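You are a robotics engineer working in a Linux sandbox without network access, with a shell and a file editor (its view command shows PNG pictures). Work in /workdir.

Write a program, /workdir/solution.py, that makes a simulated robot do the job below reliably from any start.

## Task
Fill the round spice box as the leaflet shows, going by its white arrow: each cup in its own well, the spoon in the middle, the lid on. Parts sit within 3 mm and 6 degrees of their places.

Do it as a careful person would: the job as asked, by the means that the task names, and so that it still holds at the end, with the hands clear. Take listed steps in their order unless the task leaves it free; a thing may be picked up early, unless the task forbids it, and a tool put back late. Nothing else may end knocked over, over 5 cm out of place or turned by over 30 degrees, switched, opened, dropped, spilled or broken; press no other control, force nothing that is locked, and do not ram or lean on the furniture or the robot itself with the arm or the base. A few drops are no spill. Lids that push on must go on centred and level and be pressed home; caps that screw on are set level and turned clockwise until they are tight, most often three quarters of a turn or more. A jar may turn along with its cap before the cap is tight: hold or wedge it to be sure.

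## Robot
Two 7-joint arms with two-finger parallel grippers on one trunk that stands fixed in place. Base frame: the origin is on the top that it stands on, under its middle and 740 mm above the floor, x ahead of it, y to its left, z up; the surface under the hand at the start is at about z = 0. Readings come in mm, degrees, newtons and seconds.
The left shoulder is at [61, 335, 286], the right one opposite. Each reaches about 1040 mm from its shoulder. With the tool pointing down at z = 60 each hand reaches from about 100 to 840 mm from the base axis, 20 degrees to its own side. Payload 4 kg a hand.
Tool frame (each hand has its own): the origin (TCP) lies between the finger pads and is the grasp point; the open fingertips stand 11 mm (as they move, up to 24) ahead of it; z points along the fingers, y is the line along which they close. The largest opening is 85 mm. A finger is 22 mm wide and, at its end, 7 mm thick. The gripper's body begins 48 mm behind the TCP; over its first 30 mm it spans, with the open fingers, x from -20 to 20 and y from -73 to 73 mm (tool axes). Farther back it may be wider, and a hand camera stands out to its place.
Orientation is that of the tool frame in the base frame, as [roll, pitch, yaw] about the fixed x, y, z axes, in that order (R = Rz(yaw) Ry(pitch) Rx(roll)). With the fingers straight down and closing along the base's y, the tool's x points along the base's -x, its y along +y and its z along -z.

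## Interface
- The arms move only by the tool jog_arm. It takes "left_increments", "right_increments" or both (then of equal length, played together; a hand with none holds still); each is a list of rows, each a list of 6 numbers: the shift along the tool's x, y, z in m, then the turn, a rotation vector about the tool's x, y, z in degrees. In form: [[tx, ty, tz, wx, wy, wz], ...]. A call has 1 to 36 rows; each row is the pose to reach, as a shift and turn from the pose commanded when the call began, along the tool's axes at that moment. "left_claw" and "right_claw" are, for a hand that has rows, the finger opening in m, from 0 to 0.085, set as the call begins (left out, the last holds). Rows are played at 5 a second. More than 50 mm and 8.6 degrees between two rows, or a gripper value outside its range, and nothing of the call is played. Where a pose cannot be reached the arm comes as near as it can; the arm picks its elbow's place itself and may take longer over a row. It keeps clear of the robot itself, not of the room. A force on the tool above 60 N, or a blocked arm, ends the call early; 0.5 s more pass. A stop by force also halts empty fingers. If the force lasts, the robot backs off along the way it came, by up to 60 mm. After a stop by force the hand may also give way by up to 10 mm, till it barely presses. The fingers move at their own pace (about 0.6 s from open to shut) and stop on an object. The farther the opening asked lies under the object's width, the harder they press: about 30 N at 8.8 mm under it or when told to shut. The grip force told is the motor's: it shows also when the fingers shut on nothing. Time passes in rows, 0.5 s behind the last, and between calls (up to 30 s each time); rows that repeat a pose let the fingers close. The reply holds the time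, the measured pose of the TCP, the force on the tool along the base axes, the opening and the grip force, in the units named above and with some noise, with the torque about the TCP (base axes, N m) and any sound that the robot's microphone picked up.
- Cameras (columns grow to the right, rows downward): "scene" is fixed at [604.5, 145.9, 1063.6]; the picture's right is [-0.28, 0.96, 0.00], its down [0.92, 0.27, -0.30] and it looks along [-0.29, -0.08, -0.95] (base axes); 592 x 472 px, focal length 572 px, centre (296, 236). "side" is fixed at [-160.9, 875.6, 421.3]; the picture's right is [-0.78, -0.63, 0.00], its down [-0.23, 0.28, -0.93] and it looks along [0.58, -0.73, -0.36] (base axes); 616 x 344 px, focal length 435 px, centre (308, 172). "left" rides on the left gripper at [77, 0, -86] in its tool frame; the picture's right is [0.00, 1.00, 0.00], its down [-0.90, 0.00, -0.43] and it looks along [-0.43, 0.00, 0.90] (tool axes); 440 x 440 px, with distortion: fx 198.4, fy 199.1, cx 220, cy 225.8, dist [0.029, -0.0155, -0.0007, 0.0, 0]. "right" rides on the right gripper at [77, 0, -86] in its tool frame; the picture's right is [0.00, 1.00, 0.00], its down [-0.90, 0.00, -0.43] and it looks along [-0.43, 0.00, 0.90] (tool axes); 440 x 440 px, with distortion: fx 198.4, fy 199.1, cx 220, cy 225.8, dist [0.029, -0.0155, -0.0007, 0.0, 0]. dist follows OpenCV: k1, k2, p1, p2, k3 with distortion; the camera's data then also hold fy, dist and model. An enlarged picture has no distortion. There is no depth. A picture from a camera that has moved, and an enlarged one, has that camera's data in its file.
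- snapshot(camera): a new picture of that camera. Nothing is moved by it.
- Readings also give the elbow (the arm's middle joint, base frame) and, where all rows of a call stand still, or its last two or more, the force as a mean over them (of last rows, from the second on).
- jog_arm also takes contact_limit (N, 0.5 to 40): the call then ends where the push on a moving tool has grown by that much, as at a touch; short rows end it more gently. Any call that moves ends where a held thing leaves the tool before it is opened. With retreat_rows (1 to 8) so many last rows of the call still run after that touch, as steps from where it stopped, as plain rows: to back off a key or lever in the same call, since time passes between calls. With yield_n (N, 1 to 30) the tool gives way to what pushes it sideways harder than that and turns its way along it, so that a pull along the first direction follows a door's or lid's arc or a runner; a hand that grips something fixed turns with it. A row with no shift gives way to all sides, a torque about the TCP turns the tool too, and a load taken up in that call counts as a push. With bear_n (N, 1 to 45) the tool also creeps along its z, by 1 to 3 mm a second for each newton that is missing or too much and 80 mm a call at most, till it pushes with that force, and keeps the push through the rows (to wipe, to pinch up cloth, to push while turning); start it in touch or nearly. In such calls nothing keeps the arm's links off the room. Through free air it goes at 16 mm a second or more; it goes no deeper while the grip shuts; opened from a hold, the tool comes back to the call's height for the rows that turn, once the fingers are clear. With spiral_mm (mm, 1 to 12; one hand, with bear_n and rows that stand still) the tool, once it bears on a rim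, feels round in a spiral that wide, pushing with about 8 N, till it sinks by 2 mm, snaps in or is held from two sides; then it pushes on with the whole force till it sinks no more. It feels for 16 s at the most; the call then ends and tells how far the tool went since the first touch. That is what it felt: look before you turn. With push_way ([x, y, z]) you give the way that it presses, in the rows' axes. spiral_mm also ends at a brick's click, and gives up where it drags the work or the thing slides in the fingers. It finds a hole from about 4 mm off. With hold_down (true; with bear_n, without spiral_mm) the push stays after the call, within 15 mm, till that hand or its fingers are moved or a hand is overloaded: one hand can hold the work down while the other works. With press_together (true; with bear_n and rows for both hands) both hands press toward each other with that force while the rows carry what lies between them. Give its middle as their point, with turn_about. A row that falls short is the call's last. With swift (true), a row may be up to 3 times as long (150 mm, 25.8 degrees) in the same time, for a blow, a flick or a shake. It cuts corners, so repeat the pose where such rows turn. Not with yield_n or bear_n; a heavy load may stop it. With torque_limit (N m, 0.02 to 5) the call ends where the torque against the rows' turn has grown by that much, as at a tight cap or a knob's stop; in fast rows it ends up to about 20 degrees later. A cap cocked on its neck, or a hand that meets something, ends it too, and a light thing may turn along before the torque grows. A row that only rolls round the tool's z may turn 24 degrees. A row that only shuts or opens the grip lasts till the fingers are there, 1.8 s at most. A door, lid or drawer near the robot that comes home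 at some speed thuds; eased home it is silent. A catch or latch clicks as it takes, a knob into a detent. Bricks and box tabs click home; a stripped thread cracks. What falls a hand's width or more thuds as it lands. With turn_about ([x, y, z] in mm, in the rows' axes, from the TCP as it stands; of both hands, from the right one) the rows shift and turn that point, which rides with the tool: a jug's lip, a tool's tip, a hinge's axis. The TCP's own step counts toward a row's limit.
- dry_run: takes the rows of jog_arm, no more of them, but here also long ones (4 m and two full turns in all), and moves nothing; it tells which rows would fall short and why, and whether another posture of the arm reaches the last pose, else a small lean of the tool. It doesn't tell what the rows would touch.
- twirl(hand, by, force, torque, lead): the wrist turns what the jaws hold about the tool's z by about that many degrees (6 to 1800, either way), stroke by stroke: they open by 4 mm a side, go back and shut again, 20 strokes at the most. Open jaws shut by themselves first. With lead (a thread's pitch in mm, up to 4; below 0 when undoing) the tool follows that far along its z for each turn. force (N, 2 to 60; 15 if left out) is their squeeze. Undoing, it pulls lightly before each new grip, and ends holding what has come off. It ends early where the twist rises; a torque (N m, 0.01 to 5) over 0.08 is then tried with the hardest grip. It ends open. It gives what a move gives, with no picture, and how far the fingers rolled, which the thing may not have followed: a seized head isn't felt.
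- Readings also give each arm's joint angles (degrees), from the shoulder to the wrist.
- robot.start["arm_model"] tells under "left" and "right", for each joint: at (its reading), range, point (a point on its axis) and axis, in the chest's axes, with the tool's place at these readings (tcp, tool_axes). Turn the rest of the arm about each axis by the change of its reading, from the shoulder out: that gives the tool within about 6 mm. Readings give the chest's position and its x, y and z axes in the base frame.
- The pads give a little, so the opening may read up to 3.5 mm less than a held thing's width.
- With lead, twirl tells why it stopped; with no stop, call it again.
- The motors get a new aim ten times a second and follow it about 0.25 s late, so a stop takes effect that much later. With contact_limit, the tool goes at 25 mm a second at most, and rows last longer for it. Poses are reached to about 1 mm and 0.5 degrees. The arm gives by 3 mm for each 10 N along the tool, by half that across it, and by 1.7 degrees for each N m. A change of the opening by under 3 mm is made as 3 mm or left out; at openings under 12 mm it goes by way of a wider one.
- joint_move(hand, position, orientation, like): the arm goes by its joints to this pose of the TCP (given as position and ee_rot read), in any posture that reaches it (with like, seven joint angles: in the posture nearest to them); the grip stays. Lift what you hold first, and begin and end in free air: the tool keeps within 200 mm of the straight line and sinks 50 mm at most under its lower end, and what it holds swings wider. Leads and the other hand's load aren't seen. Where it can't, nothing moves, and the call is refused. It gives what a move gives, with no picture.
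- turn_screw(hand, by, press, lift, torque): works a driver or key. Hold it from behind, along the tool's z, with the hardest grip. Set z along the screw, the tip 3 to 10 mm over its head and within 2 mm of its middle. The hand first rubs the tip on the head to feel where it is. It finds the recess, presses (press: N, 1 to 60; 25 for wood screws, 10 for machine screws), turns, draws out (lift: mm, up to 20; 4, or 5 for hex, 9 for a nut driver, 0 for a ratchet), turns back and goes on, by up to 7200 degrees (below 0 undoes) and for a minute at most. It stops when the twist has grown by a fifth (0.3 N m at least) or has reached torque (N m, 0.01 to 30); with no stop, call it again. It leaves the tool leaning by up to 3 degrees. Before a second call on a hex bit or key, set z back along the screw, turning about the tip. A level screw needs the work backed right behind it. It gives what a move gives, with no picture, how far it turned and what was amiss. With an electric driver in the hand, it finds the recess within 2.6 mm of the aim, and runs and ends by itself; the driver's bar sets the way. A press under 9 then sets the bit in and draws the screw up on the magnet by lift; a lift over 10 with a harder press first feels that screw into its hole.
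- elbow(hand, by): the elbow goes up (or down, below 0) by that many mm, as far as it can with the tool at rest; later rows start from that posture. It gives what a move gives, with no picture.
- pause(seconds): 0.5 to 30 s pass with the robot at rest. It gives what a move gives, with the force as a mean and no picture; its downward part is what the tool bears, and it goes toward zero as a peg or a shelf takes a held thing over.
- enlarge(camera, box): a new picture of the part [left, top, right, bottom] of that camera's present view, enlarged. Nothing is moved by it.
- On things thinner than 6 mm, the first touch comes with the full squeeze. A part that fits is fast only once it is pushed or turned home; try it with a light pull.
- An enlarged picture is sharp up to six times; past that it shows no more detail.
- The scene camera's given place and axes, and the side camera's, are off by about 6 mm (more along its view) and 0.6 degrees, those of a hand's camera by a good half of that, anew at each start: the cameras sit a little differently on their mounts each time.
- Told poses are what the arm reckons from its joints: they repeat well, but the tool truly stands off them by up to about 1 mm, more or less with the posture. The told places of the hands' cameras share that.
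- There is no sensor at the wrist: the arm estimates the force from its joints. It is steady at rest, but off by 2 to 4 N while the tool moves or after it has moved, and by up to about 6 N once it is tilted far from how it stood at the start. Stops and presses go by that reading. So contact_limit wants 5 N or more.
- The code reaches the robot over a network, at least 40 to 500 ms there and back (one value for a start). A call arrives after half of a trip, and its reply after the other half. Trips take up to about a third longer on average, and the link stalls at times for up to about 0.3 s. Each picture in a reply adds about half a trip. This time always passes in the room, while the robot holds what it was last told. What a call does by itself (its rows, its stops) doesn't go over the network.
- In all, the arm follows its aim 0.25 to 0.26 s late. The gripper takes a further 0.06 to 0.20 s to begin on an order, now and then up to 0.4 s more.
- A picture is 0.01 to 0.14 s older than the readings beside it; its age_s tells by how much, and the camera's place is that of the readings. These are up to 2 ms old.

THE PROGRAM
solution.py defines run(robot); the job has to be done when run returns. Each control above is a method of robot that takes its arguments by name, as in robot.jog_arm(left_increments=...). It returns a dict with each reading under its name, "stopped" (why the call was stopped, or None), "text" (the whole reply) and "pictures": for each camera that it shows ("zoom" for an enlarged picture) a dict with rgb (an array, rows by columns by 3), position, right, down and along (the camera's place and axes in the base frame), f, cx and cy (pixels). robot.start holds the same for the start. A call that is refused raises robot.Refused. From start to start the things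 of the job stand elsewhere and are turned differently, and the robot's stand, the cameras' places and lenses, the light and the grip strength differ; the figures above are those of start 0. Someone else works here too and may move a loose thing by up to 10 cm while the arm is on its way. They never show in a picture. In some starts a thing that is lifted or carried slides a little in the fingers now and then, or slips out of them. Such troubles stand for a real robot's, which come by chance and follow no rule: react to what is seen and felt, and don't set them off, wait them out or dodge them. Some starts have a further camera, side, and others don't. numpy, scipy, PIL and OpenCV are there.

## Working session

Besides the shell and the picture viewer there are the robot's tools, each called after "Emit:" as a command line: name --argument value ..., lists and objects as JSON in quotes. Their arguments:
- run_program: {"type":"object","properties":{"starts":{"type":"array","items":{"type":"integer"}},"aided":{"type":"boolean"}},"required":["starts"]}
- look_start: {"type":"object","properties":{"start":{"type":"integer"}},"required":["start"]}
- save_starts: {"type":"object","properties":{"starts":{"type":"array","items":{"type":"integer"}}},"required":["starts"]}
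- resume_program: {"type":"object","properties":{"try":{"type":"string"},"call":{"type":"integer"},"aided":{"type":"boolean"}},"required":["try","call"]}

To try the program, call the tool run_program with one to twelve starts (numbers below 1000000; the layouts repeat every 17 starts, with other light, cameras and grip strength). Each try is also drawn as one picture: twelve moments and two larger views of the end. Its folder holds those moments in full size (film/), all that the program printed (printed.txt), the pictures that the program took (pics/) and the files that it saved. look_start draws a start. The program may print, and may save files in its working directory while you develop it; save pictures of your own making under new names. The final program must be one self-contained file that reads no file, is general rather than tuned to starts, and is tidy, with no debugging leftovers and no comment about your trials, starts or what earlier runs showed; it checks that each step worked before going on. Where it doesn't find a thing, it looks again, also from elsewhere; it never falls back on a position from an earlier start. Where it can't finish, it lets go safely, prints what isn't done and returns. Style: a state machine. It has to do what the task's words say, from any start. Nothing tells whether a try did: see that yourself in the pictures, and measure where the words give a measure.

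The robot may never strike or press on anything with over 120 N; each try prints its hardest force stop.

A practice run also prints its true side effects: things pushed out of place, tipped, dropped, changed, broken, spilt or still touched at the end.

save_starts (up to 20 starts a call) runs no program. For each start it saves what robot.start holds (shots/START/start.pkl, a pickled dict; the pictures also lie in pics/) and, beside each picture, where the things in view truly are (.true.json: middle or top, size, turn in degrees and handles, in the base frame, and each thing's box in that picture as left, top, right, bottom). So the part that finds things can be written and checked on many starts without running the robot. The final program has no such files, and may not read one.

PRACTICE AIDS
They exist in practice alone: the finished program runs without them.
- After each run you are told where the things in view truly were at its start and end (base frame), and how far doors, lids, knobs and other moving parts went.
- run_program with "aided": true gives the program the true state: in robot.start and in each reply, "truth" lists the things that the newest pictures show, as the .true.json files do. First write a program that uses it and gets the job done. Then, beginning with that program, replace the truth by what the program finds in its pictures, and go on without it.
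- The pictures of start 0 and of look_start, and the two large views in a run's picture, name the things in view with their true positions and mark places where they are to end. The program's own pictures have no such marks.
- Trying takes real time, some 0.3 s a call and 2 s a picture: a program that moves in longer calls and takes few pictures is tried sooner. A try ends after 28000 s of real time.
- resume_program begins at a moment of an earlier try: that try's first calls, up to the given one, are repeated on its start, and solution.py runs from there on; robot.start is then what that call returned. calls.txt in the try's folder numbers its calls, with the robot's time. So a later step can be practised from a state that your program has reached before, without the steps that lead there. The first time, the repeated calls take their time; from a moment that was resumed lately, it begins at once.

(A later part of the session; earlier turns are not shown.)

Emit:
run_program --starts '[221,217,7]' --aided true

```text
start 221: the program ran to its end; ended at 865 s after 324 calls; force stops 0; side effects: none; picture: runs/021_start221/film.png
truly, at the start (base frame, mm): spice box middle [373.0, 42.0, 10.0], turned -86.0 degrees; turmeric cup middle [195.0, 197.0, 16.0], turned 13.0 degrees; clove cup middle [485.0, 387.0, 20.0], turned 96.0 degrees; rose petal cup middle [142.0, 451.0, 16.0], turned 94.0 degrees; cardamom cup middle [388.0, 404.0, 20.0], turned -90.0 degrees; chilli cup middle [470.0, 322.0, 20.0], turned -90.0 degrees; rock sugar cup middle [306.0, 360.0, 20.0], turned -74.0 degrees; cinnamon cup middle [388.0, 240.0, 20.0], turned -90.0 degrees; dried peel cup middle [478.0, 256.0, 20.0], turned -104.0 degrees; spice spoon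 middle [388.0, 322.0, 18.0], turned -90.0 degrees; clear lid middle [388.0, -218.0, 31.0], turned -90.0 degrees; cup tray middle [388.0, 322.0, 7.0], turned -90.0 degrees; napkin middle [315.0, 543.0, 20.0], its own corners [[324.0, 557.0, 1.0], [218.0, 487.0, 3.0], [215.0, 583.0, 8.0], [319.0, 518.0, 54.0]], 19% lying open; spice box leaflet middle [631.0, 77.0, 133.0], turned -89.0 degrees; letter tray middle [598.0, 517.0, -168.0], turned -90.0 degrees
truly, at the end (base frame, mm): spice box middle [396.0, 69.0, 10.0], turned -92.0 degrees; turmeric cup middle [423.0, -3.0, 24.0], turned 93.0 degrees; clove cup middle [466.0, 37.0, 24.0], turned 43.0 degrees; rose petal cup middle [468.0, 97.0, 24.0], turned -1.0 degrees; cardamom cup middle [427.0, 139.0, 24.0], turned -133.0 degrees; chilli cup middle [470.0, 322.0, 20.0], turned -90.0 degrees; rock sugar cup middle [306.0, 360.0, 20.0], turned -74.0 degrees; cinnamon cup middle [388.0, 240.0, 20.0], turned -90.0 degrees; dried peel cup middle [182.0, -50.0, 16.0], turned 146.0 degrees; spice spoon middle [388.0, 322.0, 18.0], turned -90.0 degrees; clear lid middle [388.0, -218.0, 31.0], turned -90.0 degrees; napkin middle [315.0, 543.0, 20.0], its own corners [[324.0, 557.0, 1.0], [218.0, 487.0, 3.0], [215.0, 583.0, 8.0], [319.0, 518.0, 54.0]], 19% lying open; cup tray middle [388.0, 322.0, 7.0], turned -90.0 degrees
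cardamom: DROP 14/24 [335.0, 265.0, 20.0] tilt 0
rose petal: DROP 1/40 [154.0, 461.0, 16.0] tilt 0
clove: DROP 22/34 [301.0, 145.0, 26.0] tilt 39
turmeric: DROP 3/26 [205.0, 176.0, 16.0] tilt 0
dried peel: stopped in row 6 (left hand): the held thing left the tool; the commanded pose is now the measured one
dried peel: it did not go all the way down
dried peel: it did not go all the way down
dried peel: it did not go all the way down
dried peel: it did not go all the way down
dried peel: it did not go all the way down
dried peel: it did not go all the way down
dried peel: it did not go all the way down
dried peel: it did not go all the way down
dried peel: it did not go all the way down
dried peel: it did not go all the way down
dried peel: it did not go all the way down
dried peel: it did not go all the way down
dried peel: it did not go all the way down
dried peel: it did not go all the way down
dried peel: it did not go all the way down
dried peel: it did not go all the way down
dried peel: it did not go all the way down
dried peel: it did not go all the way down
dried peel: it did not go all the way down
Not done: dried peel, cinnamon, rock sugar, chilli, spoon, lid

start 217: the program ran to its end; ended at 988 s after 530 calls; force stops 0; side effects: none; picture: runs/021_start217/film.png
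truly, at the start (base frame, mm): spice box middle [318.0, -2.0, 10.0], turned -89.0 degrees; turmeric cup middle [256.0, 190.0, 20.0], turned -90.0 degrees; clove cup middle [420.0, 354.0, 20.0], turned -90.0 degrees; rose petal cup middle [256.0, 354.0, 20.0], turned -90.0 degrees; cardamom cup middle [338.0, 354.0, 20.0], turned -90.0 degrees; chilli cup middle [395.0, 287.0, 20.0], turned 105.0 degrees; rock sugar cup middle [269.0, 282.0, 20.0], turned 148.0 degrees; cinnamon cup middle [338.0, 190.0, 20.0], turned -90.0 degrees; dried peel cup middle [420.0, 190.0, 20.0], turned -90.0 degrees; spice spoon middle [338.0, 272.0, 18.0], turned -90.0 degrees; clear lid middle [319.0, -257.0, 31.0], turned -90.0 degrees; spice box leaflet middle [570.0, 2.0, 133.0], turned -90.0 degrees; cup tray middle [338.0, 272.0, 7.0], turned -90.0 degrees; napkin middle [265.0, 493.0, 20.0], its own corners [[274.0, 507.0, 1.0], [168.0, 437.0, 3.0], [165.0, 533.0, 8.0], [269.0, 468.0, 54.0]], 19% lying open
truly, at the end (base frame, mm): spice box middle [316.0, -2.0, 10.0], turned -89.0 degrees; turmeric cup middle [348.0, -73.0, 24.0], turned -128.0 degrees; clove cup middle [388.0, -30.0, 24.0], turned -101.0 degrees; rose petal cup middle [387.0, 30.0, 24.0], turned -117.0 degrees; cardamom cup middle [344.0, 70.0, 24.0], turned -143.0 degrees; chilli cup middle [284.0, 69.0, 24.0], turned 99.0 degrees; rock sugar cup middle [242.0, 26.0, 24.0], turned 99.0 degrees; cinnamon cup middle [244.0, -33.0, 24.0], turned -140.0 degrees; dried peel cup middle [287.0, -75.0, 24.0], turned -122.0 degrees; spice spoon middle [315.0, -1.0, 22.0], turned -88.0 degrees; clear lid middle [314.0, -2.0, 43.0], turned -47.0 degrees; napkin middle [265.0, 493.0, 20.0], its own corners [[274.0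, 507.0, 1.0], [168.0, 437.0, 3.0], [165.0, 533.0, 8.0], [269.0, 468.0, 54.0]], 19% lying open; cup tray middle [338.0, 272.0, 7.0], turned -90.0 degrees
cardamom: DROP 10/37 [453.0, 414.0, 24.0] tilt 25
rose petal: DROP 25/27 [356.0, 21.0, 36.0] tilt 0
clove: DROP 2/19 [425.0, 353.0, 28.0] tilt 90
clove: stopped in row 5 (left hand): the held thing left the tool; the commanded pose is now the measured one
turmeric: DROP 8/16 [286.0, 70.0, 24.0] tilt 0
turmeric: stopped in row 9 (left hand): the held thing left the tool; the commanded pose is now the measured one
dried peel: DROP 16/21 [288.0, 15.0, 36.0] tilt 0
cinnamon: DROP 9/21 [198.0, 98.0, 16.0] tilt 0
rock sugar: DROP 9/13 [247.0, 104.0, 26.0] tilt 36
chilli: stopped in row 5 (left hand): the held thing left the tool; the commanded pose is now the measured one
chilli: DROP 1/16 [394.0, 276.0, 20.0] tilt 0
chilli: stopped in row 6 (left hand): the held thing left the tool; the commanded pose is now the measured one
spoon: DROP 3/14 [331.0, 217.0, 15.0] tilt 6
spoon: it did not go all the way down
spoon: it does not sit well in its place
spoon: no way to grasp it was found
spoon: it is not where it was seen
lid: DROP 12/13 [312.0, -11.0, 46.0] tilt 5
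The box is filled and its lid is on.

start 7: the program ran to its end; ended at 1420 s after 755 calls; force stops 0; side effects: none; picture: runs/021_start7/film.png
truly, at the start (base frame, mm): spice box middle [374.0, -53.0, 10.0], turned -97.0 degrees; turmeric cup middle [306.0, 140.0, 20.0], turned -90.0 degrees; clove cup middle [470.0, 304.0, 20.0], turned -90.0 degrees; rose petal cup middle [177.0, 357.0, 16.0], turned -173.0 degrees; cardamom cup middle [388.0, 304.0, 20.0], turned -90.0 degrees; chilli cup middle [470.0, 222.0, 20.0], turned -90.0 degrees; rock sugar cup middle [298.0, 270.0, 20.0], turned -150.0 degrees; cinnamon cup middle [404.0, 125.0, 20.0], turned -11.0 degrees; dried peel cup middle [470.0, 140.0, 20.0], turned -90.0 degrees; spice spoon middle [388.0, 222.0, 18.0], turned -90.0 degrees; clear lid middle [386.0, -316.0, 31.0], turned -88.0 degrees; cup tray middle [388.0, 222.0, 7.0], turned -90.0 degrees; napkin middle [315.0, 443.0, 20.0], its own corners [[324.0, 457.0, 1.0], [218.0, 387.0, 3.0], [215.0, 483.0, 8.0], [319.0, 418.0, 54.0]], 19% lying open; spice box leaflet middle [632.0, -29.0, 133.0], turned -90.0 degrees
truly, at the end (base frame, mm): spice box middle [373.0, -52.0, 10.0], turned -96.0 degrees; turmeric cup middle [396.0, -127.0, 24.0], turned 165.0 degrees; clove cup middle [441.0, -89.0, 24.0], turned 154.0 degrees; rose petal cup middle [448.0, -30.0, 24.0], turned 112.0 degrees; cardamom cup middle [409.0, 17.0, 24.0], turned -121.0 degrees; chilli cup middle [350.0, 22.0, 24.0], turned -86.0 degrees; rock sugar cup middle [304.0, -15.0, 24.0], turned 146.0 degrees; cinnamon cup middle [298.0, -73.0, 24.0], turned -9.0 degrees; dried peel cup middle [336.0, -121.0, 24.0], turned -163.0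 degrees; spice spoon middle [382.0, -4.0, 39.0], turned -102.0 degrees; clear lid middle [386.0, -316.0, 31.0], turned -88.0 degrees; napkin middle [315.0, 443.0, 20.0], its own corners [[324.0, 457.0, 1.0], [218.0, 387.0, 3.0], [215.0, 483.0, 8.0], [319.0, 418.0, 54.0]], 19% lying open; cup tray middle [388.0, 222.0, 7.0], turned -90.0 degrees
cardamom: DROP 5/15 [411.0, 210.0, 29.0] tilt 32
cardamom: it did not go all the way down
rose petal: DROP 5/23 [220.0, 302.0, 16.0] tilt 0
clove: DROP 16/35 [508.0, 53.0, 16.0] tilt 0
turmeric: the fingers did not get hold of it
turmeric: DROP 3/28 [290.0, 148.0, 25.0] tilt 14
dried peel: DROP 9/25 [417.0, 75.0, 22.0] tilt 18
cinnamon: DROP 13/20 [235.0, 38.0, 16.0] tilt 0
rock sugar: DROP 10/15 [300.0, 66.0, 16.0] tilt 0
chilli: DROP 3/14 [436.0, 197.0, 20.0] tilt 0
spoon: DROP 11/14 [382.0, -4.0, 39.0] tilt 90
spoon: no way to grasp it was found
spoon: it is not where it was seen
spoon: no way to grasp it was found
spoon: no way to grasp it was found
spoon: no way to grasp it was found
Not done: spoon, lid
```

```bash
cd /workdir; wc -l src/*.py; ls dev; ls runs | tail -20
```

```text
    18 src/00_head.py
    25 src/05_const.py
   127 src/10_kin.py
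   113 src/12_room.py
   160 src/13_parts.py
   213 src/14_plan.py
    73 src/20_view.py
   141 src/22_fit.py
    77 src/23_shapes.py
   345 src/24_find.py
   176 src/40_hand.py
   222 src/50_bench.py
   397 src/60_job.py
  2087 total
ba.py
cal.pkl
cal.py
ed.py
exp1.py
exp2.py
exp3.py
fallen.py
ik1.py
inj_drop.py
inj_topple.py
kin.py
lib.py
m1.png
m2.png
m3.png
mont.py
o1.txt
o2.txt
rec.py
rp.py
sh.py
show.py
slight.py
sum.py
t1.py
t2.py
t3.py
t4.py
t5.py
t6.py
t7.py
t8.py
t9.py
tb.py
tc.py
tf.py
tfall.py
th.py
tlight.py
tp.py
tpanel.py
tpanel2.py
tplan.py
trace.py
tscan.py
tw.py
tw2.py
tw3.py
tw4.py
vis.py
013_start6
013_start7
013_start8
014_start11
014_start6
014_start7
015_start102
015_start103
015_start104
015_start105
016_start11
016_start2
016_start7
017_start2
017_start20
017_start26
017_start7
021_start217
021_start221
021_start7
```

```bash
cd /workdir; cat src/60_job.py
```

```text
# ---------------------------------------------------------------- the job

class State(Enum):
    """Each state is carried out by the method of Job that has its name, which gives the next one."""
    SURVEY = "survey"
    CHOOSE = "choose"
    SEARCH = "search"
    SCAN = "scan"
    CALIBRATE = "calibrate"
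    APPROACH = "approach"
    INSPECT = "inspect"
    GRASP = "grasp"
    CARRY = "carry"
    ALIGN = "align"
    SEAT = "seat"
    RELEASE = "release"
    VERIFY = "verify"
    SET_DOWN = "set_down"
    RECOVER = "recover"
    GIVE_UP = "give_up"
    FINISH = "finish"
    DONE = "done"


class Job:
    MOST_VISITS = 20  # to one state, for one thing

    def __init__(self, robot):
        self.rig = Rig(robot)
        self.bench = Bench(self.rig)
        self.random = np.random.default_rng()
        self.visits = Counter()
        self.wanted = "leaflet"   # the thing that is being dealt with
        self.hand = None
        self.pick = None          # the planned grasp
        self.shunned = []         # yaws of grasps that failed on this part
        self.held = None          # the part in the fingers, at the place where it was taken
        self.grip = None          # its foot and axes in the tool frame
        self.seat_pose = None

    def run(self):
        state = State.SURVEY
        while state is not State.DONE:
            self.visits[self.wanted, state] += 1
            if self.visits[self.wanted, state] > self.MOST_VISITS and state is not State.CHOOSE:
                state = State.GIVE_UP
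            try:
                state = getattr(self, state.value)()
            except Setback as setback:
                print(f"{self.wanted}: {setback}")
                state = {State.GIVE_UP: State.FINISH, State.FINISH: State.DONE}.get(state, State.RECOVER)
        left = self.bench.left_to_do()
        print("Not done: " + ", ".join(left) if left else "The box is filled and its lid is on.")

    # Moves that several states share.

    def planner(self, but=None):
        return Planner(self.hand.arm, self.bench.obstacles(but) + self.rig.other(self.hand).obstacles())

    def use(self, hand):
        """Goes on with this hand, once the other is out of its way."""
        if not self.rig.other(hand).parked:
            self.park(self.rig.other(hand))
        self.hand = hand

    def travel(self, postures):
        """Takes the empty hand to the first of these postures that it has a clear way to."""
        for joints in postures[:4]:
            path = self.planner().joint_path(self.hand.joints, joints, self.hand.width)
            if path is not None:
                return self.hand.swing(path)
        raise Setback(f"the {self.hand.name} arm has no clear way")

    def travel_to(self, poses, costs=0.0):
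        """Takes the empty hand to whichever of these poses suits best."""
        index, joints, crowded = self.planner().postures(poses, 85)
        costs = (costs + np.zeros(len(poses)))[index] + crowded + 0.1 * np.abs(joints - self.hand.joints).sum(-1) + 0.2 * np.abs(joints[:, 2])
        self.travel(joints[np.argsort(costs)])

    def park(self, hand):
        self.hand, side = hand, np.sign(hand.arm.base[1])
        poses = np.array([(*(hand.arm.base + reach * heading(side * out) + 330 * UP), side * out + yaw, 0)
                          for yaw in (90, -90, 180) for out in (0, 20, 40, 60, 80) for reach in (200, 260)])
        self.travel_to(poses, 500 * ~self.bench.on_table(poses, 120) - 0.5 * side * poses[:, 1])
        hand.parked = True

    def retreat(self, distance):
        """Draws the hand back, upward or along the tool, whichever is freer."""
        pose, planner = self.hand.pose, self.planner(self.wanted)
        ways = np.array([share * distance * way for share in (1, 0.5) for way in (UP, -pose_axes(pose)[:, 2])])
        ends = shifted(pose, ways)
        taken, costs = planner.track(np.array([self.hand.joints] * len(ways)), spread(pose + 0 * ends, ends, 5)[:, 1:])
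        self.hand.shift(ways[np.argmin(costs + planner.arm_cost(taken[:, 2:], self.hand.width) - 2 * length(ways))])

    def close_up(self, part):
        return self.hand.close_up(part.top, 130 if part.kind is LID else 55)

    def examine(self, part):
        """The part as the hand's camera measures it, from a second side too unless it stands as thought; None if it is not there."""
        views, others = [self.close_up(part)], self.bench.neighbours(part.name) if part.toppled else []
        found, share = measure(views, part, others)
        if share < part.kind.sure_share or abs(found.pitch - part.pitch) > 3 or part.toppled:
            pose = self.hand.pose
            sides = shifted(pose, np.outer((35, -35), pose_axes(pose)[:, 1]))
            self.hand.glide([sides[self.planner().hand_cost(sides[:, None], self.hand.width).argmin()]])
            views.append(self.close_up(part))
            self.hand.glide([pose])
            found, share = measure(views, part, others, tipped=not part.toppled)
        if part.toppled:
            doubt = openness(views, found.reversed(), self.hand.table_tone, others) - openness(views, found, self.hand.table_tone, others)
            return None if share < 0.5 else found.reversed() if doubt > 0.5 else found
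        if share > part.kind.least_share and (part.kind is not CUP or spice_of(views[0], found, self.hand.table_tone) == part.name):
            return found
        return None

    def plan_pick(self, part):
        """The best grasp from which a part can be put in its place, or else set down for a new grasp; None if there is none."""
        picks = []
        for goal in [self.bench.goal(part.name)] * (not part.toppled) + self.bench.resting_places(part):
            for lean in part.leans():
                picks += filter(None, [self.planner(part.name).pick(part, goal, lean, self.hand.joints, self.shunned)])
                if picks and min(pick.cost for pick in picks) < 110 + 3 * lean * (not part.toppled):
                    break
            if picks:
                break
        return min(picks, key=lambda pick: pick.cost + pick.lean, default=None)

    def in_hand(self):
        """The held part where it is now, as far as that is known."""
        foot, axes = self.grip
        return self.held.posed(self.hand.position + self.hand.axes @ foot, self.hand.axes @ axes)

    def note_grip(self, foot, axes):
        self.grip = (foot - self.hand.position) @ self.hand.axes, self.hand.axes.T @ axes

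    def bring(self, goals):
        """Carries the held part over the first of these places that it has a clear way to; False if there is none."""
        planner, joints, part = self.planner(), self.hand.joints, self.in_hand()
        for goal in goals:
            _, corners, cost = planner.carry(joints[None], self.hand.pose[None], np.zeros(1), part, goal)
            if cost < BLOCKED:
                if part.name in SPICES:
                    corners = planner.skirt(joints, corners, cost, part, goal, self.bench.hazard)
                self.hand.glide(corners[1:])
                return True
        return False

    def check_grip(self):
        if not self.hand.holds(self.held.kind):
            raise Setback("it is no longer in the fingers")

    # The states.

    def survey(self):
        """Takes in the first pictures, moves both arms out of the scene camera's way and looks again."""
        if self.hand is None:
            for hand in (None, *self.rig.hands.values()):
                self.bench.look(hand, picture=self.rig.robot.start["pictures"][hand.name if hand else "scene"])
        for name in reversed(HANDS):
            self.park(self.rig.hands[name])
        self.bench.look()
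        return State.CHOOSE

    def choose(self):
        """Picks the next thing to deal with, and the hand for it."""
        bench = self.bench
        if not bench.left_to_do():
            return State.FINISH
        wanted = "leaflet" if not bench.wells else "box" if not bench.box else bench.left_to_do()[0]
        if wanted != self.wanted:
            self.wanted, self.shunned = wanted, []
        if wanted not in bench.loose:
            return State.SCAN if wanted in bench.scanned else State.SEARCH
        self.use(self.rig.nearest([bench.loose[wanted].foot, bench.box[0]]))
        return State.APPROACH if self.hand.calibrated else State.CALIBRATE

    def search(self):
        """Looks for a missing thing, from the place where a hand's camera sees most of its likely places."""
        if self.visits[self.wanted, State.SEARCH] % 4 == 2:
            self.park(self.hand)
            self.bench.look(wanted=self.wanted)
            return State.CHOOSE
        places = self.bench.likely_places(self.wanted, self.random)
        self.use(self.rig.nearest(places[:3]))
        hand, blocking = self.hand, self.planner().obstacles + [column(self.hand.arm.base, 54, 230)]
        places = places[np.argsort(length(places - hand.arm.base))[:3 * len(places) // 4 + 4]]
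        spots = self.random.choice(places, 100)[:, :2] + self.random.normal(0, 120, (100, 2))
        poses = np.column_stack([spots, self.random.uniform((160, 0, 0), (330, 360, 15), (100, 3))])
        poses = poses[self.bench.on_table(poses, 20)]
        poses = poses[np.unique(self.planner().postures(poses, 85)[0])]
        seen = []
        for pose in poses:
            view = hand.camera.carried(pose[:3], pose_axes(pose))
            toward = view.position - places
            worth = view.shows(places, 30) * (toward[:, 2] > 0.45 * length(toward)) * np.minimum(1, 1.5 / np.abs(view.grain(places))) ** 2
            seen.append(np.mean(worth * ~hidden(view, places, blocking + gripper_blocks(pose[:3], pose_axes(pose), hand.width))))
        self.travel_to(poses, -1000 * np.array(seen))
        hand.set_opening(85)
        self.bench.look(hand, self.wanted)
        return State.CHOOSE

    def scan(self):
        """Looks from four sides at a place where a fallen part may lie."""
        bench, name, views = self.bench, self.wanted, []
        place = bench.next_scan(name)
        self.use(self.rig.nearest([place, bench.box[0]]))
        hand = self.hand
        if not hand.calibrated:
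            bench.scanned[name].pop()
            return State.CALIBRATE
        for side in (135, 45, -45, -135):
            yaws = bearing(place - hand.arm.base) + side + np.array([0, -20, 20])
            poses = np.array([(*(place + out * heading(yaw) + z * UP), yaw, lean) for yaw in yaws
                              for out, z, lean in ((35, 150, -15), (50, 150, 0), (0, 190, 0))])
            with suppress(Setback):
                self.travel_to(poses, 15.0 * (np.arange(len(poses)) % 3))
            hand.set_opening(85)
            if name in bench.look(hand, name):
                return State.CHOOSE
            views.append(hand.close_up(place + CUP_RADIUS * UP, SCAN_RADIUS + 20))
        if name in SPICES:
            bench.note_bare_cup(name, place, views, hand.table_tone)
        return State.CHOOSE if name in bench.loose else State.SEARCH

    def calibrate(self):
        """Views the box from three sides, to learn both its exact place and how the hand's camera sits."""
        hand, bench, views = self.hand, self.bench, []
        for side in (100, 180, 260):
            yaw = bearing(bench.box[0] - hand.arm.base) + side
            self.travel_to(np.array([(*(bench.box[0] + z * UP), yaw + off, 0) for z in (150, 180) for off in (0, -15, 15, -30, 30)]))
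            hand.set_opening(85)
            bench.look(hand)
            views.append(hand.close_up(bench.box[0] + BOX_TOP * UP, 135))
        mount, origin, axes, share = calibrate(views, box_shape(bench.filled()), *bench.box, bench.contents())
        if share < 0.4:
            raise Setback("the views of the box disagree")
        hand.camera.remount(mount)
        hand.calibrated, bench.box = True, (origin, axes)
        return State.CHOOSE

    def approach(self):
        """Plans a grasp and goes there. A toppled cup with no room for turning it is first lifted out as it lies."""
        part = self.bench.loose[self.wanted]
        self.pick = self.plan_pick(part)
        if part.pitch > 70 and (not self.pick or self.pick.crowding > 35):
            self.pick = self.plan_pick(part.recast(CUP_BY_ENDS if part.pitch < 110 else CUP_BY_FOOT)) or self.pick
        if not self.pick:
            self.bench.doubt(part.name)
            self.shunned = []
            raise Setback("no way to grasp it was found")
        self.travel([self.pick.joints])
        self.hand.glide([self.pick.hover], opening=self.pick.part.opening)
        return State.INSPECT

    def inspect(self):
        """Looks whether the part and its neighbours are where the plan has them, and measures the part."""
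        bench, name, pick = self.bench, self.wanted, self.pick
        expected = bench.loose[name]
        bench.look(self.hand, name)
        if length((bench.loose[name].top - expected.top)[:2]) > 25:
            return State.CHOOSE
        found = self.examine(bench.loose[name])
        if not found:
            bench.doubt(name)
            raise Setback("it is not where it was seen")
        bench.loose[name], part = found, found.recast(pick.part.kind)
        turn_needed = min(wrapped(part.grasp_yaws() - pick.grasp[3]), key=abs)
        grasp = part.grasps(pick.grasp[3:4] + turn_needed * (not part.kind.round or abs(turn_needed) > 5), pick.lean)[0]
        way = spread(shifted(grasp, -part.kind.hover * pose_axes(grasp)[:, 2]), grasp, 4)
        if length(grasp - pick.grasp) > 10 or self.planner(name).hand_cost(way, part.opening) > pick.crowding + 25:
            return State.APPROACH
        pick.part, pick.grasp = part, grasp
        return State.GRASP

    def grasp(self):
        """Goes down to the part, shuts the fingers on it and lifts it."""
        hand, part, grasp = self.hand, self.pick.part, self.pick.grasp
        hand.glide([shifted(grasp, -30 * pose_axes(grasp)[:, 2])])
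        hand.feel(grasp)
        if length(hand.position - grasp[:3]) > 4:
            self.shunned.append(grasp[3])
            raise Setback("the fingers met something on their way down")
        hand.set_opening(part.kind.width - 10)
        if not hand.holds(part.kind):
            hand.set_opening(part.opening)
            raise Setback("the fingers did not get hold of it")
        del self.bench.loose[part.name]
        self.held, self.shunned = part, []
        self.note_grip(part.foot, part.axes)
        hand.glide(part.lifts(grasp[3:4], self.pick.lean, self.pick.backward)[0, 1:], stride=12)
        return State.CARRY

    def carry(self):
        """Brings the part over its place."""
        self.check_grip()
        return State.ALIGN if not self.held.toppled and self.bring([self.bench.goal(self.wanted)]) else State.SET_DOWN

    def align(self):
        """Measures the box and the held part with the same camera, and works out the tool's pose for seating it."""
        self.check_grip()
        hand, bench, part = self.hand, self.bench, self.in_hand()
        pose, shadow = hand.pose, [] if part.kind is LID else [rod(part.foot + 8 * UP, part.foot + 24 * UP, 33)]
        view = hand.close_up(hand.position, 400)
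        if not bench.track_box(view, shadow):
            bench.look(hand)
            if not bench.track_box(view, shadow):
                bench.look()
                return State.CARRY
        goal = bench.goal(part.name)
        if length((goal.foot - part.foot)[:2]) > 15 or (not part.kind.round and abs(wrapped(goal.yaw - part.yaw)) > 8):
            return State.CARRY
        views, frame = [view if part.kind is LID else self.close_up(part)], turn_z(pose[3])
        foot, axes = part.foot, part.axes
        for _ in range(2):
            foot, axes, share = fit_body(views, shape_of(part, True), foot, axes, np.array([4, 0.7, 4, 1, 6, 1]), (6, 4, 3, 2, 1.5, 1), frame=frame)
        if share < part.kind.least_share:
            foot, axes = part.foot, part.axes
        self.note_grip(foot, axes)
        pitch = np.degrees(np.arctan2(frame[:, 0] @ axes[:, 2], axes[2, 2]))
        yaw = pose[3] + (0 if part.kind.round else wrapped(goal.yaw - bearing(axes[:, 0])))
        lean = pose[4] + pitch * (abs(pitch) > 2)
        self.seat_pose = np.append(goal.foot - tool_axes(yaw, lean) @ self.grip[0], [yaw, lean])
        return State.SEAT

    def seat(self):
        """Lowers the part till it rests, and makes sure that it has gone all the way down."""
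        hand, pose, kind = self.hand, self.seat_pose, self.held.kind
        hand.glide([shifted(pose, (hand.pose[2] - pose[2]) * UP), shifted(pose, kind.entry * UP)], stride=12)
        hand.feel(shifted(pose, -4 * UP), stride=2, limit=kind.press)
        if hand.position[2] > pose[2] + 2.5 and self.visits[self.wanted, State.SEAT] > 2:
            hand.spiral()
        self.check_grip()
        if hand.position[2] > pose[2] + 2.5:
            raise Setback("it did not go all the way down")
        return State.RELEASE

    def release(self):
        self.hand.set_opening(self.held.kind.release)
        self.bench.loose[self.wanted], self.held = self.bench.goal(self.wanted), None
        self.retreat(60)
        return State.VERIFY

    def verify(self):
        """Measures the part in its place, against the box as the same camera sees it."""
        bench, name = self.bench, self.wanted
        bench.track_box(self.hand.close_up(self.hand.position, 400), [] if name == "lid" else bench.loose[name].obstacles())
        goal = bench.goal(name)
        part = self.examine(goal)
        if not part:
            bench.note_fall(name, goal.foot)
            raise Setback("it is not in its place")
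        if length(part.foot - goal.foot) > 3 or part.pitch or (not part.kind.round and abs(wrapped(part.yaw - goal.yaw)) > 5):
            bench.loose[name] = part
            raise Setback("it does not sit well in its place")
        del bench.loose[name]
        bench.seated.append(name)
        return State.CHOOSE

    def set_down(self):
        """Sets the held part down on a free place or, with no way to one, on what lies under it."""
        self.bring(self.bench.resting_places(self.in_hand()))
        self.hand.feel(shifted(self.hand.pose, -(self.in_hand().foot[2] + 5) * UP))
        part, self.held = self.in_hand(), None
        self.bench.loose[part.name] = part.settled()
        self.hand.set_opening(part.kind.release)
        self.retreat(60)
        return State.CHOOSE

    def recover(self):
        """After a setback: goes on with what is still held, or draws back and looks what has become of it."""
        if self.held and self.hand.holds(self.held.kind):
            self.retreat(max(self.held.kind.carry_height - self.in_hand().foot[2], 2.0))
            return State.CARRY
        if self.held:
            self.bench.note_fall(self.held.name, self.hand.position)
            self.held = None
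        if self.hand.position[2] < 160:
            self.retreat(70)
        self.bench.look(self.hand, self.wanted)
        return State.CHOOSE

    def give_up(self):
        if self.held and self.hand.holds(self.held.kind):
            self.set_down()
        elif self.hand.position[2] < 160:
            self.retreat(70)
        return State.FINISH

    def finish(self):
        self.park(self.hand)
        return State.DONE


def run(robot):
    Job(robot).run()
```

```bash
cd /workdir; cat src/00_head.py src/05_const.py src/12_room.py src/13_parts.py
```

```text
"""Fills the round spice box as its leaflet shows: eight cups, the spoon, then the lid.

Lengths are in mm and angles in degrees, in the robot's base frame.
"""
from collections import Counter
from contextlib import suppress
from copy import copy
from dataclasses import dataclass, replace
from enum import Enum

import cv2
import numpy as np
from scipy import ndimage
from scipy.optimize import linear_sum_assignment
from scipy.sparse.csgraph import dijkstra
from scipy.spatial import ConvexHull
from scipy.spatial.transform import Rotation

HANDS = ("left", "right")

# The parts, in mm. The box's own x axis is the way its arrow points.
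BOX_RADIUS, BOX_TOP, LEDGE_TOP, PLATEAU_RADIUS = 114.0, 20.0, 12.2, 106.4
WELL_RING, WELL_RADIUS, WELL_LIP, WELL_FLOOR = 78.1, 24.7, 18.7, 8.0
WELL_ANGLES = -112.5 - 45.0 * np.arange(8)  # the leaflet's order: the four far wells, then the four near ones
SLOT = [(-13.9, -43.0), (13.9, -43.0), (13.9, 43.0), (-13.9, 43.0)]
SLOT_FLOOR = 15.0
ARROW = [(21.6, -13.5), (46.5, 0.0), (21.6, 13.5)]
CUP_RADIUS, RIM_RADIUS, CUP_HEIGHT, TRAY_FLOOR = 24.0, 23.5, 32.0, 4.0
SPOON_HEIGHT, SPOON_REST, BOWL, BOWL_RADIUS = 13.0, 11.0, np.array([28.0, 0.0, 8.3]), 12.0
LID_RADIUS, LID_SKIRT, LID_HEIGHT, KNOB_RADIUS = 112.5, 42.0, 61.0, 13.0

# The leaflet, in its own plane: x across from its middle, y up from its foot. Its last panel shows the box from above.
SHEET_WIDTH, SHEET_HEIGHT, SHEET_SLOPE = 420.0, 300.0, 62.0
PANEL, PANEL_RADIUS = np.array([125.5, 65.0, 0.0]), 52.5
DARK_DISCS = [(PANEL, 44), ((-26.5, 68, 0), 48), ((-151, 195, 0), 30)]

# Tones: log brightness, red over green, and yellow over blue, all against the table top.
SPICES = {"cardamom": (-0.29, -0.04, 0.50), "rose petal": (0.04, 0.68, 0.04), "clove": (-0.94, 0.21, 0.06),
          "turmeric": (-0.21, 0.38, 1.37), "dried peel": (-0.35, 0.75, 1.04), "cinnamon": (-0.50, 0.52, 0.49),
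          "rock sugar": (0.40, 0.15, 0.02), "chilli": (-0.62, 1.14, 0.59)}
WHITE = "rock sugar"
WOOD, KNOB, HANDLE, GOLD = (-0.68, 0.44, 0.32), (-0.65, 0.45, 0.37), (0.05, 0.32, 0.42), (-0.25, 0.37, 1.0)
STEEL = (-0.1, 0.12, -0.03)


# ---------------------------------------------------------------- bodies and obstacles

def finger_tip(width):
    """How far the fingertips stand ahead of the TCP at this opening."""
    return min(24.0, np.sqrt(57.0 ** 2 - (width / 2 - 5.0) ** 2) - 32.0)


def hand_parts(width):
    """The hand as convex parts, each an array of balls (x, y, z, radius) in the tool frame."""
    tip, half = finger_tip(width), width / 2
    parts = []
    for side in (-1, 1):
        parts.append([(x, side * (half + y), tip - 2, 2) for x in (-9, 0, 9) for y in (2, 5)]
                     + [(x, side * (half + 7), tip - z, 6) for x in (-6, 6) for z in (12, 22, 32)])
        parts.append([(x, side * (half + y), tip - 47, 11) for x in (-8, 8) for y in (10, 22)]
                     + [(0, side * (half + 22 + k * (36 - half)), tip - 47 - k * (39 + tip), 16) for k in (0.3, 0.65, 1)])
    parts.append([(0, y, -68, 22) for y in (-22, 0, 22)])
    parts.append([(-44, y, z, 16) for y in (-8, 8) for z in (-90, -112)])
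    parts.append([(80, 0, -100, 23), (55, 0, -113, 10)])
    parts.append([(57, y, -150, 26) for y in (-26, 0, 26)])
    parts.append([(0, 0, z, radius) for z, radius in ((-120, 42), (-150, 42), (-185, 44), (-220, 48), (-260, 52))])
    return [np.array(part, float) for part in parts]


def placed(balls, origin, axes):
    """Balls given in a frame, for an array of poses of that frame."""
    centres = balls[:, :3] @ transposed(axes) + origin[..., None, :]
    return np.concatenate([centres, np.broadcast_to(balls[:, 3:], centres.shape[:-1] + (1,))], -1)


def link_balls(points):
    """Balls along the upper arm (the first six) and the forearm."""
    shoulder, elbow, wrist = (points[..., i, None, :] for i in (1, 3, 5))
    upper = shoulder + np.linspace(0, 1, 7)[:-1, None] * (elbow - shoulder)
    fore = elbow + np.linspace(0, 1, 6)[:, None] * (wrist - elbow)
    centres = np.concatenate([upper, fore], -2)
    radii = np.array([72, 68, 52, 50, 52, 66, 70, 62, 48, 46, 56, 60], float)
    return np.concatenate([centres, np.broadcast_to(radii[:, None], centres.shape[:-1] + (1,))], -1)


def drum(centre, axis, radius, height):
    return "drum", (centre, axis, radius, height)


def column(foot, radius, top):
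    return drum(at_height(foot, 0.0), UP, radius, 2 * top)


def block(centre, axes, half_size):
    return "block", (np.array(centre, float), axes, np.array(half_size, float))


def rod(start, end, radius):
    return "rod", (np.array(start, float), np.array(end, float), radius)


def wall(normal, offset):
    return "wall", (np.array(normal, float), offset)


def gripper_blocks(tcp, axes, width):
    """The fingers and the palm, as they stand in the way of the hand's own camera."""
    pieces = ((12, 4, 20, 21), (14, 8, 32, 18), (20, 17, 62, 26))
    return [block(tcp - 70 * axes[:, 2], axes, (20, 75, 24))] + [
        block(tcp + axes @ (0, side * (width / 2 + y), finger_tip(width) - back), axes, (x, y + 0.7, z))
        for side in (-1, 1) for x, y, back, z in pieces]


def distance_to(obstacle, points):
    kind, shape = obstacle
    if kind == "wall":
        return shape[1] - points @ shape[0]
    if kind == "rod":
        start, end, radius = shape
        share = np.clip((points - start) @ (end - start) / max(length(end - start) ** 2, 1e-9), 0, 1)
        return length(points - start - share[..., None] * (end - start)) - radius
    if kind == "drum":
        centre, axis, radius, height = shape
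        along = (points - centre) @ axis
        beyond = np.stack([length(points - centre - along[..., None] * axis) - radius, np.abs(along) - height / 2], -1)
    else:
        beyond = np.abs((points - shape[0]) @ shape[1]) - shape[2]
    return length(np.maximum(beyond, 0)) + np.minimum(beyond.max(-1), 0)


def gaps(obstacles, balls, horizon=30.0):
    """For each set of balls, its gap to each obstacle, up to the horizon."""
    sets = balls.reshape(-1, *balls.shape[-2:])
    result = np.full((len(sets), len(obstacles) + 1), horizon)
    for first in range(0, sets.shape[1], 6):
        group = sets[:, first:first + 6]
        middle = group[..., :3].mean(1)
        size = (length(group[..., :3] - middle[:, None]) + group[..., 3]).max(1)
        for i, obstacle in enumerate(obstacles):
            near = np.flatnonzero(distance_to(obstacle, middle) - size < horizon)
            if len(near):
                gap = (distance_to(obstacle, group[near, :, :3]) - group[near, :, 3]).min(1)
                result[near, i] = np.minimum(result[near, i], gap)
    return result.reshape(balls.shape[:-2] + (-1,))


def crowding(gap):
    """A cost that grows as the gaps along the last axis close, and soars once one is shut."""
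    return (40 * np.exp(-np.maximum(gap, 0) / 5) + np.where(gap < 0, BLOCKED - 50 * gap, 0)).sum(-1)


BLOCKED = 1000.0
TABLE = wall(-UP, 0.0)
MAST_BALLS = [np.array(balls, float) for balls in ([(0, 0, 45, 50), (0, 0, 60, 50)], [(-95, 0, 104, 30), (45, 0, 104, 30)],
                                                   [(0, 0, 110, 26), (-245, 0, 1000, 26)])]
MAST = [column((0, 0, 0), 56, 75), block((-28, 0, 104), np.eye(3), (97, 36, 23)), rod((0, 0, 110), (-245, 0, 1000), 28)]


# ---------------------------------------------------------------- the parts as loads

def ring_of_balls(radius, z, count, size):
    return np.column_stack([(radius - size) * heading(np.arange(count) * 360.0 / count) + z * UP, np.full(count, size)])


@dataclass(eq=False)
class Kind:
    """How a kind of part is held and carried."""
    height: float
    width: float         # between the pads
    opening: float       # of the fingers on the way down to it
    release: float       # of the fingers when letting go
    overlap: float       # how far the fingertips reach below its top
    hover: float         # distance from which the hand looks before it takes it
    carry_height: float  # of its underside
    entry: float         # height over its place from which it is lowered by feel
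    press: float         # force that seats it
    least_share: float   # of its outline that close views have to show
    sure_share: float    # of its outline that makes a second view needless
    leans: tuple         # of the tool, to be tried in turn
    tilts: tuple         # at which it is sought if it does not stand level
    balls: np.ndarray
    grip_x: float = 0.0
    round: bool = True

    def grip(self, lean):
        """The point between the pads, in the part's own frame, for a tool that leans this much from the part's axis."""
        lowest = 8 * np.cos(np.radians(lean)) + 11 * np.sin(np.radians(abs(lean)))
        return np.array([self.grip_x, 0.0, self.height - self.overlap + lowest])

    def load(self, lean):
        """The part as balls in the tool frame."""
        axes = tool_axes(0.0, lean)
        return placed(self.balls, (finger_tip(self.width) - 8) * UP - self.grip(lean)[2] * UP @ axes, axes.T)


MOST_LEAN = 62  # of the tool, when it sets a part down
CUP = Kind(CUP_HEIGHT, 48, 66, 58, 18, 70, 54, 16, 8, 0.5, 0.7, (0, 12, 22, 32, 42, 52, 62), (22, 45),
           np.concatenate([ring_of_balls(CUP_RADIUS, z, 6, 8) for z in (8, 24)]))
CUP_BY_ENDS = replace(CUP, height=2 * CUP_RADIUS, width=CUP_HEIGHT, opening=46, release=44, overlap=11, leans=(0, 12, 22), round=False,
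                      balls=placed(CUP.balls, np.array([0, CUP_HEIGHT / 2, CUP_RADIUS]), turn((1, 0, 0), 90)))
CUP_BY_FOOT = replace(CUP)
SPOON = Kind(SPOON_HEIGHT, 12, 28, 22, 8, 70, 54, 12, 8, 0.5, 0.75, (0, 12, 22), (15,),
             np.array([(x, 0, 8, 10) for x in np.linspace(-50, 50, 6)]), grip_x=-12.0, round=False)
LID = Kind(LID_HEIGHT, 26, 54, 48, 14, 80, 56, 34, 20, 0.25, 0.5, (0, 12, 22), (6, 13),
           np.concatenate([ring_of_balls(LID_RADIUS, z, 24, 8) for z in (8, 34)] + [ring_of_balls(60, 8, 6, 8)]))


@dataclass(eq=False)
class Part:
    """A part, or the place where it is to go. The foot is the middle of its underside."""
    name: str
    kind: Kind
    foot: np.ndarray
    yaw: float = 0.0
    pitch: float = 0.0  # by which it is tipped toward its yaw

    @property
    def axes(self):
        return turn_z(self.yaw) @ turn_y(self.pitch)

    @property
    def top(self):
        return self.foot + self.kind.height * self.axes[:, 2]

    @property
    def middle(self):
        return (self.foot + self.top) / 2

    @property
    def toppled(self):
        return self.pitch > 55 or self.kind in (CUP_BY_ENDS, CUP_BY_FOOT)

    @property
    def opening(self):
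        """A cup that has fallen often lies close to other things, so the fingers go down to it less wide."""
        return self.kind.opening - 9 * (self.kind is CUP and self.pitch != 0)

    def posed(self, foot, axes):
        """This part at a measured pose. A slight tilt, and any roll of the spoon, is left out."""
        if self.kind.round:
            yaw, pitch = bearing(axes[:, 2]), np.degrees(np.arccos(np.clip(axes[2, 2], -1, 1)))
        else:
            yaw, pitch = bearing(axes[:, 0]), -np.degrees(np.arcsin(axes[2, 0]))
        part = replace(self, yaw=yaw, pitch=pitch * (abs(pitch) > 5))
        return replace(part, foot=foot + self.kind.height * (axes - part.axes)[:, 2])

    def reversed(self):
        """This part, end for end."""
        return replace(self, foot=self.top, yaw=self.yaw + 180, pitch=180 - self.pitch)

    def recast(self, kind):
        """A toppled cup as a load that is simply lifted, by its ends or by its foot; or such a load as a cup again."""
        if kind is self.kind:
            return self
        if CUP_BY_FOOT in (kind, self.kind):
            return replace(self.reversed(), kind=kind)
        if kind is CUP_BY_ENDS:
            return Part(self.name, kind, self.middle - CUP_RADIUS * UP, self.yaw + 90)
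        return Part(self.name, kind, self.middle - CUP_HEIGHT / 2 * heading(self.yaw - 90), self.yaw - 90, 90.0)

    def settled(self):
        """This part as it comes to rest once it is let go on the table."""
        part = self.recast(CUP) if self.toppled else self
        pitch = 90.0 * round(part.pitch / 90)
        return replace(part, foot=at_height(part.foot, {0: 0, 90: CUP_RADIUS, 180: CUP_HEIGHT}[pitch]), pitch=pitch) if part.pitch else part

    def leans(self):
        """The tool's leans from the part's axis, in the order in which they are tried."""
        if self.toppled and self.kind is CUP:
            return [self.pitch + lean for lean in (-28, -14, 0, -38) if self.pitch + lean < 168]
        return self.kind.leans

    def grasp_yaws(self):
        """The tool's yaws at which the pads lie flat enough on the part."""
        turns = np.arange(0.0, 360.0, 10.0 if self.kind.round else 180.0)
        return self.yaw + turns[np.abs(np.sin(np.radians(self.pitch)) * np.sin(np.radians(turns))) < 0.2]

    def grasps(self, yaws, lean):
        """The tool's poses for holding the part, at these yaws and at this lean from the part's axis."""
        leans = lean - np.degrees(np.arctan2(heading(yaws) @ self.axes[:, 2], self.axes[2, 2]))
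        tcp = self.foot + self.axes @ self.kind.grip(lean) - (finger_tip(self.kind.width) - 8) * tool_axes(yaws, leans)[..., 2]
        return np.column_stack([tcp, yaws, leans])

    def lifts(self, yaws, lean, backward):
        """Corners of the ways up to carrying height, straight up or back along the tool.

        There the part is turned upright, or so nearly that it will fall back on its foot; failing that, onto its side.
        """
        grasps, grip = self.grasps(yaws, lean), self.kind.grip(lean)
        foot = self.foot + (self.axes - turn_z(self.yaw)) @ grip
        rise = max(self.kind.carry_height - foot[2], 14.0) + 6 * (self.pitch != 0)
        along = pose_axes(grasps)[..., 2]
        way = 12 * UP + (rise - 12) * (along / along[..., 2:] if backward else UP + 0 * along)
        level = replace(self, foot=foot, pitch=0.0).grasps(yaws, min(lean - 90 * (lean > MOST_LEAN + 40), MOST_LEAN))
        return np.stack([grasps, shifted(grasps, 12 * UP + 0 * along), shifted(grasps, way), shifted(level, way)], -2)

    def obstacles(self):
        top = self.top[2]
        if self.kind is CUP:
            return [drum(self.middle, self.axes[:, 2], CUP_RADIUS + 1, CUP_HEIGHT)]
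        if self.kind is LID:
            return [column(self.foot, LID_RADIUS + 2, self.foot[2] + LID_SKIRT), column(self.foot, KNOB_RADIUS + 2, top)]
        return [block(at_height(self.foot, 0), turn_z(self.yaw), (42, 8, top)), column(self.foot + self.axes @ BOWL, BOWL_RADIUS + 1, top)]


@dataclass(eq=False)
class Pick:
    """A planned grasp."""
    part: Part
    lean: float
    joints: np.ndarray
    hover: np.ndarray
    grasp: np.ndarray
    backward: bool
    crowding: float  # of the hand on its way down
    cost: float
```

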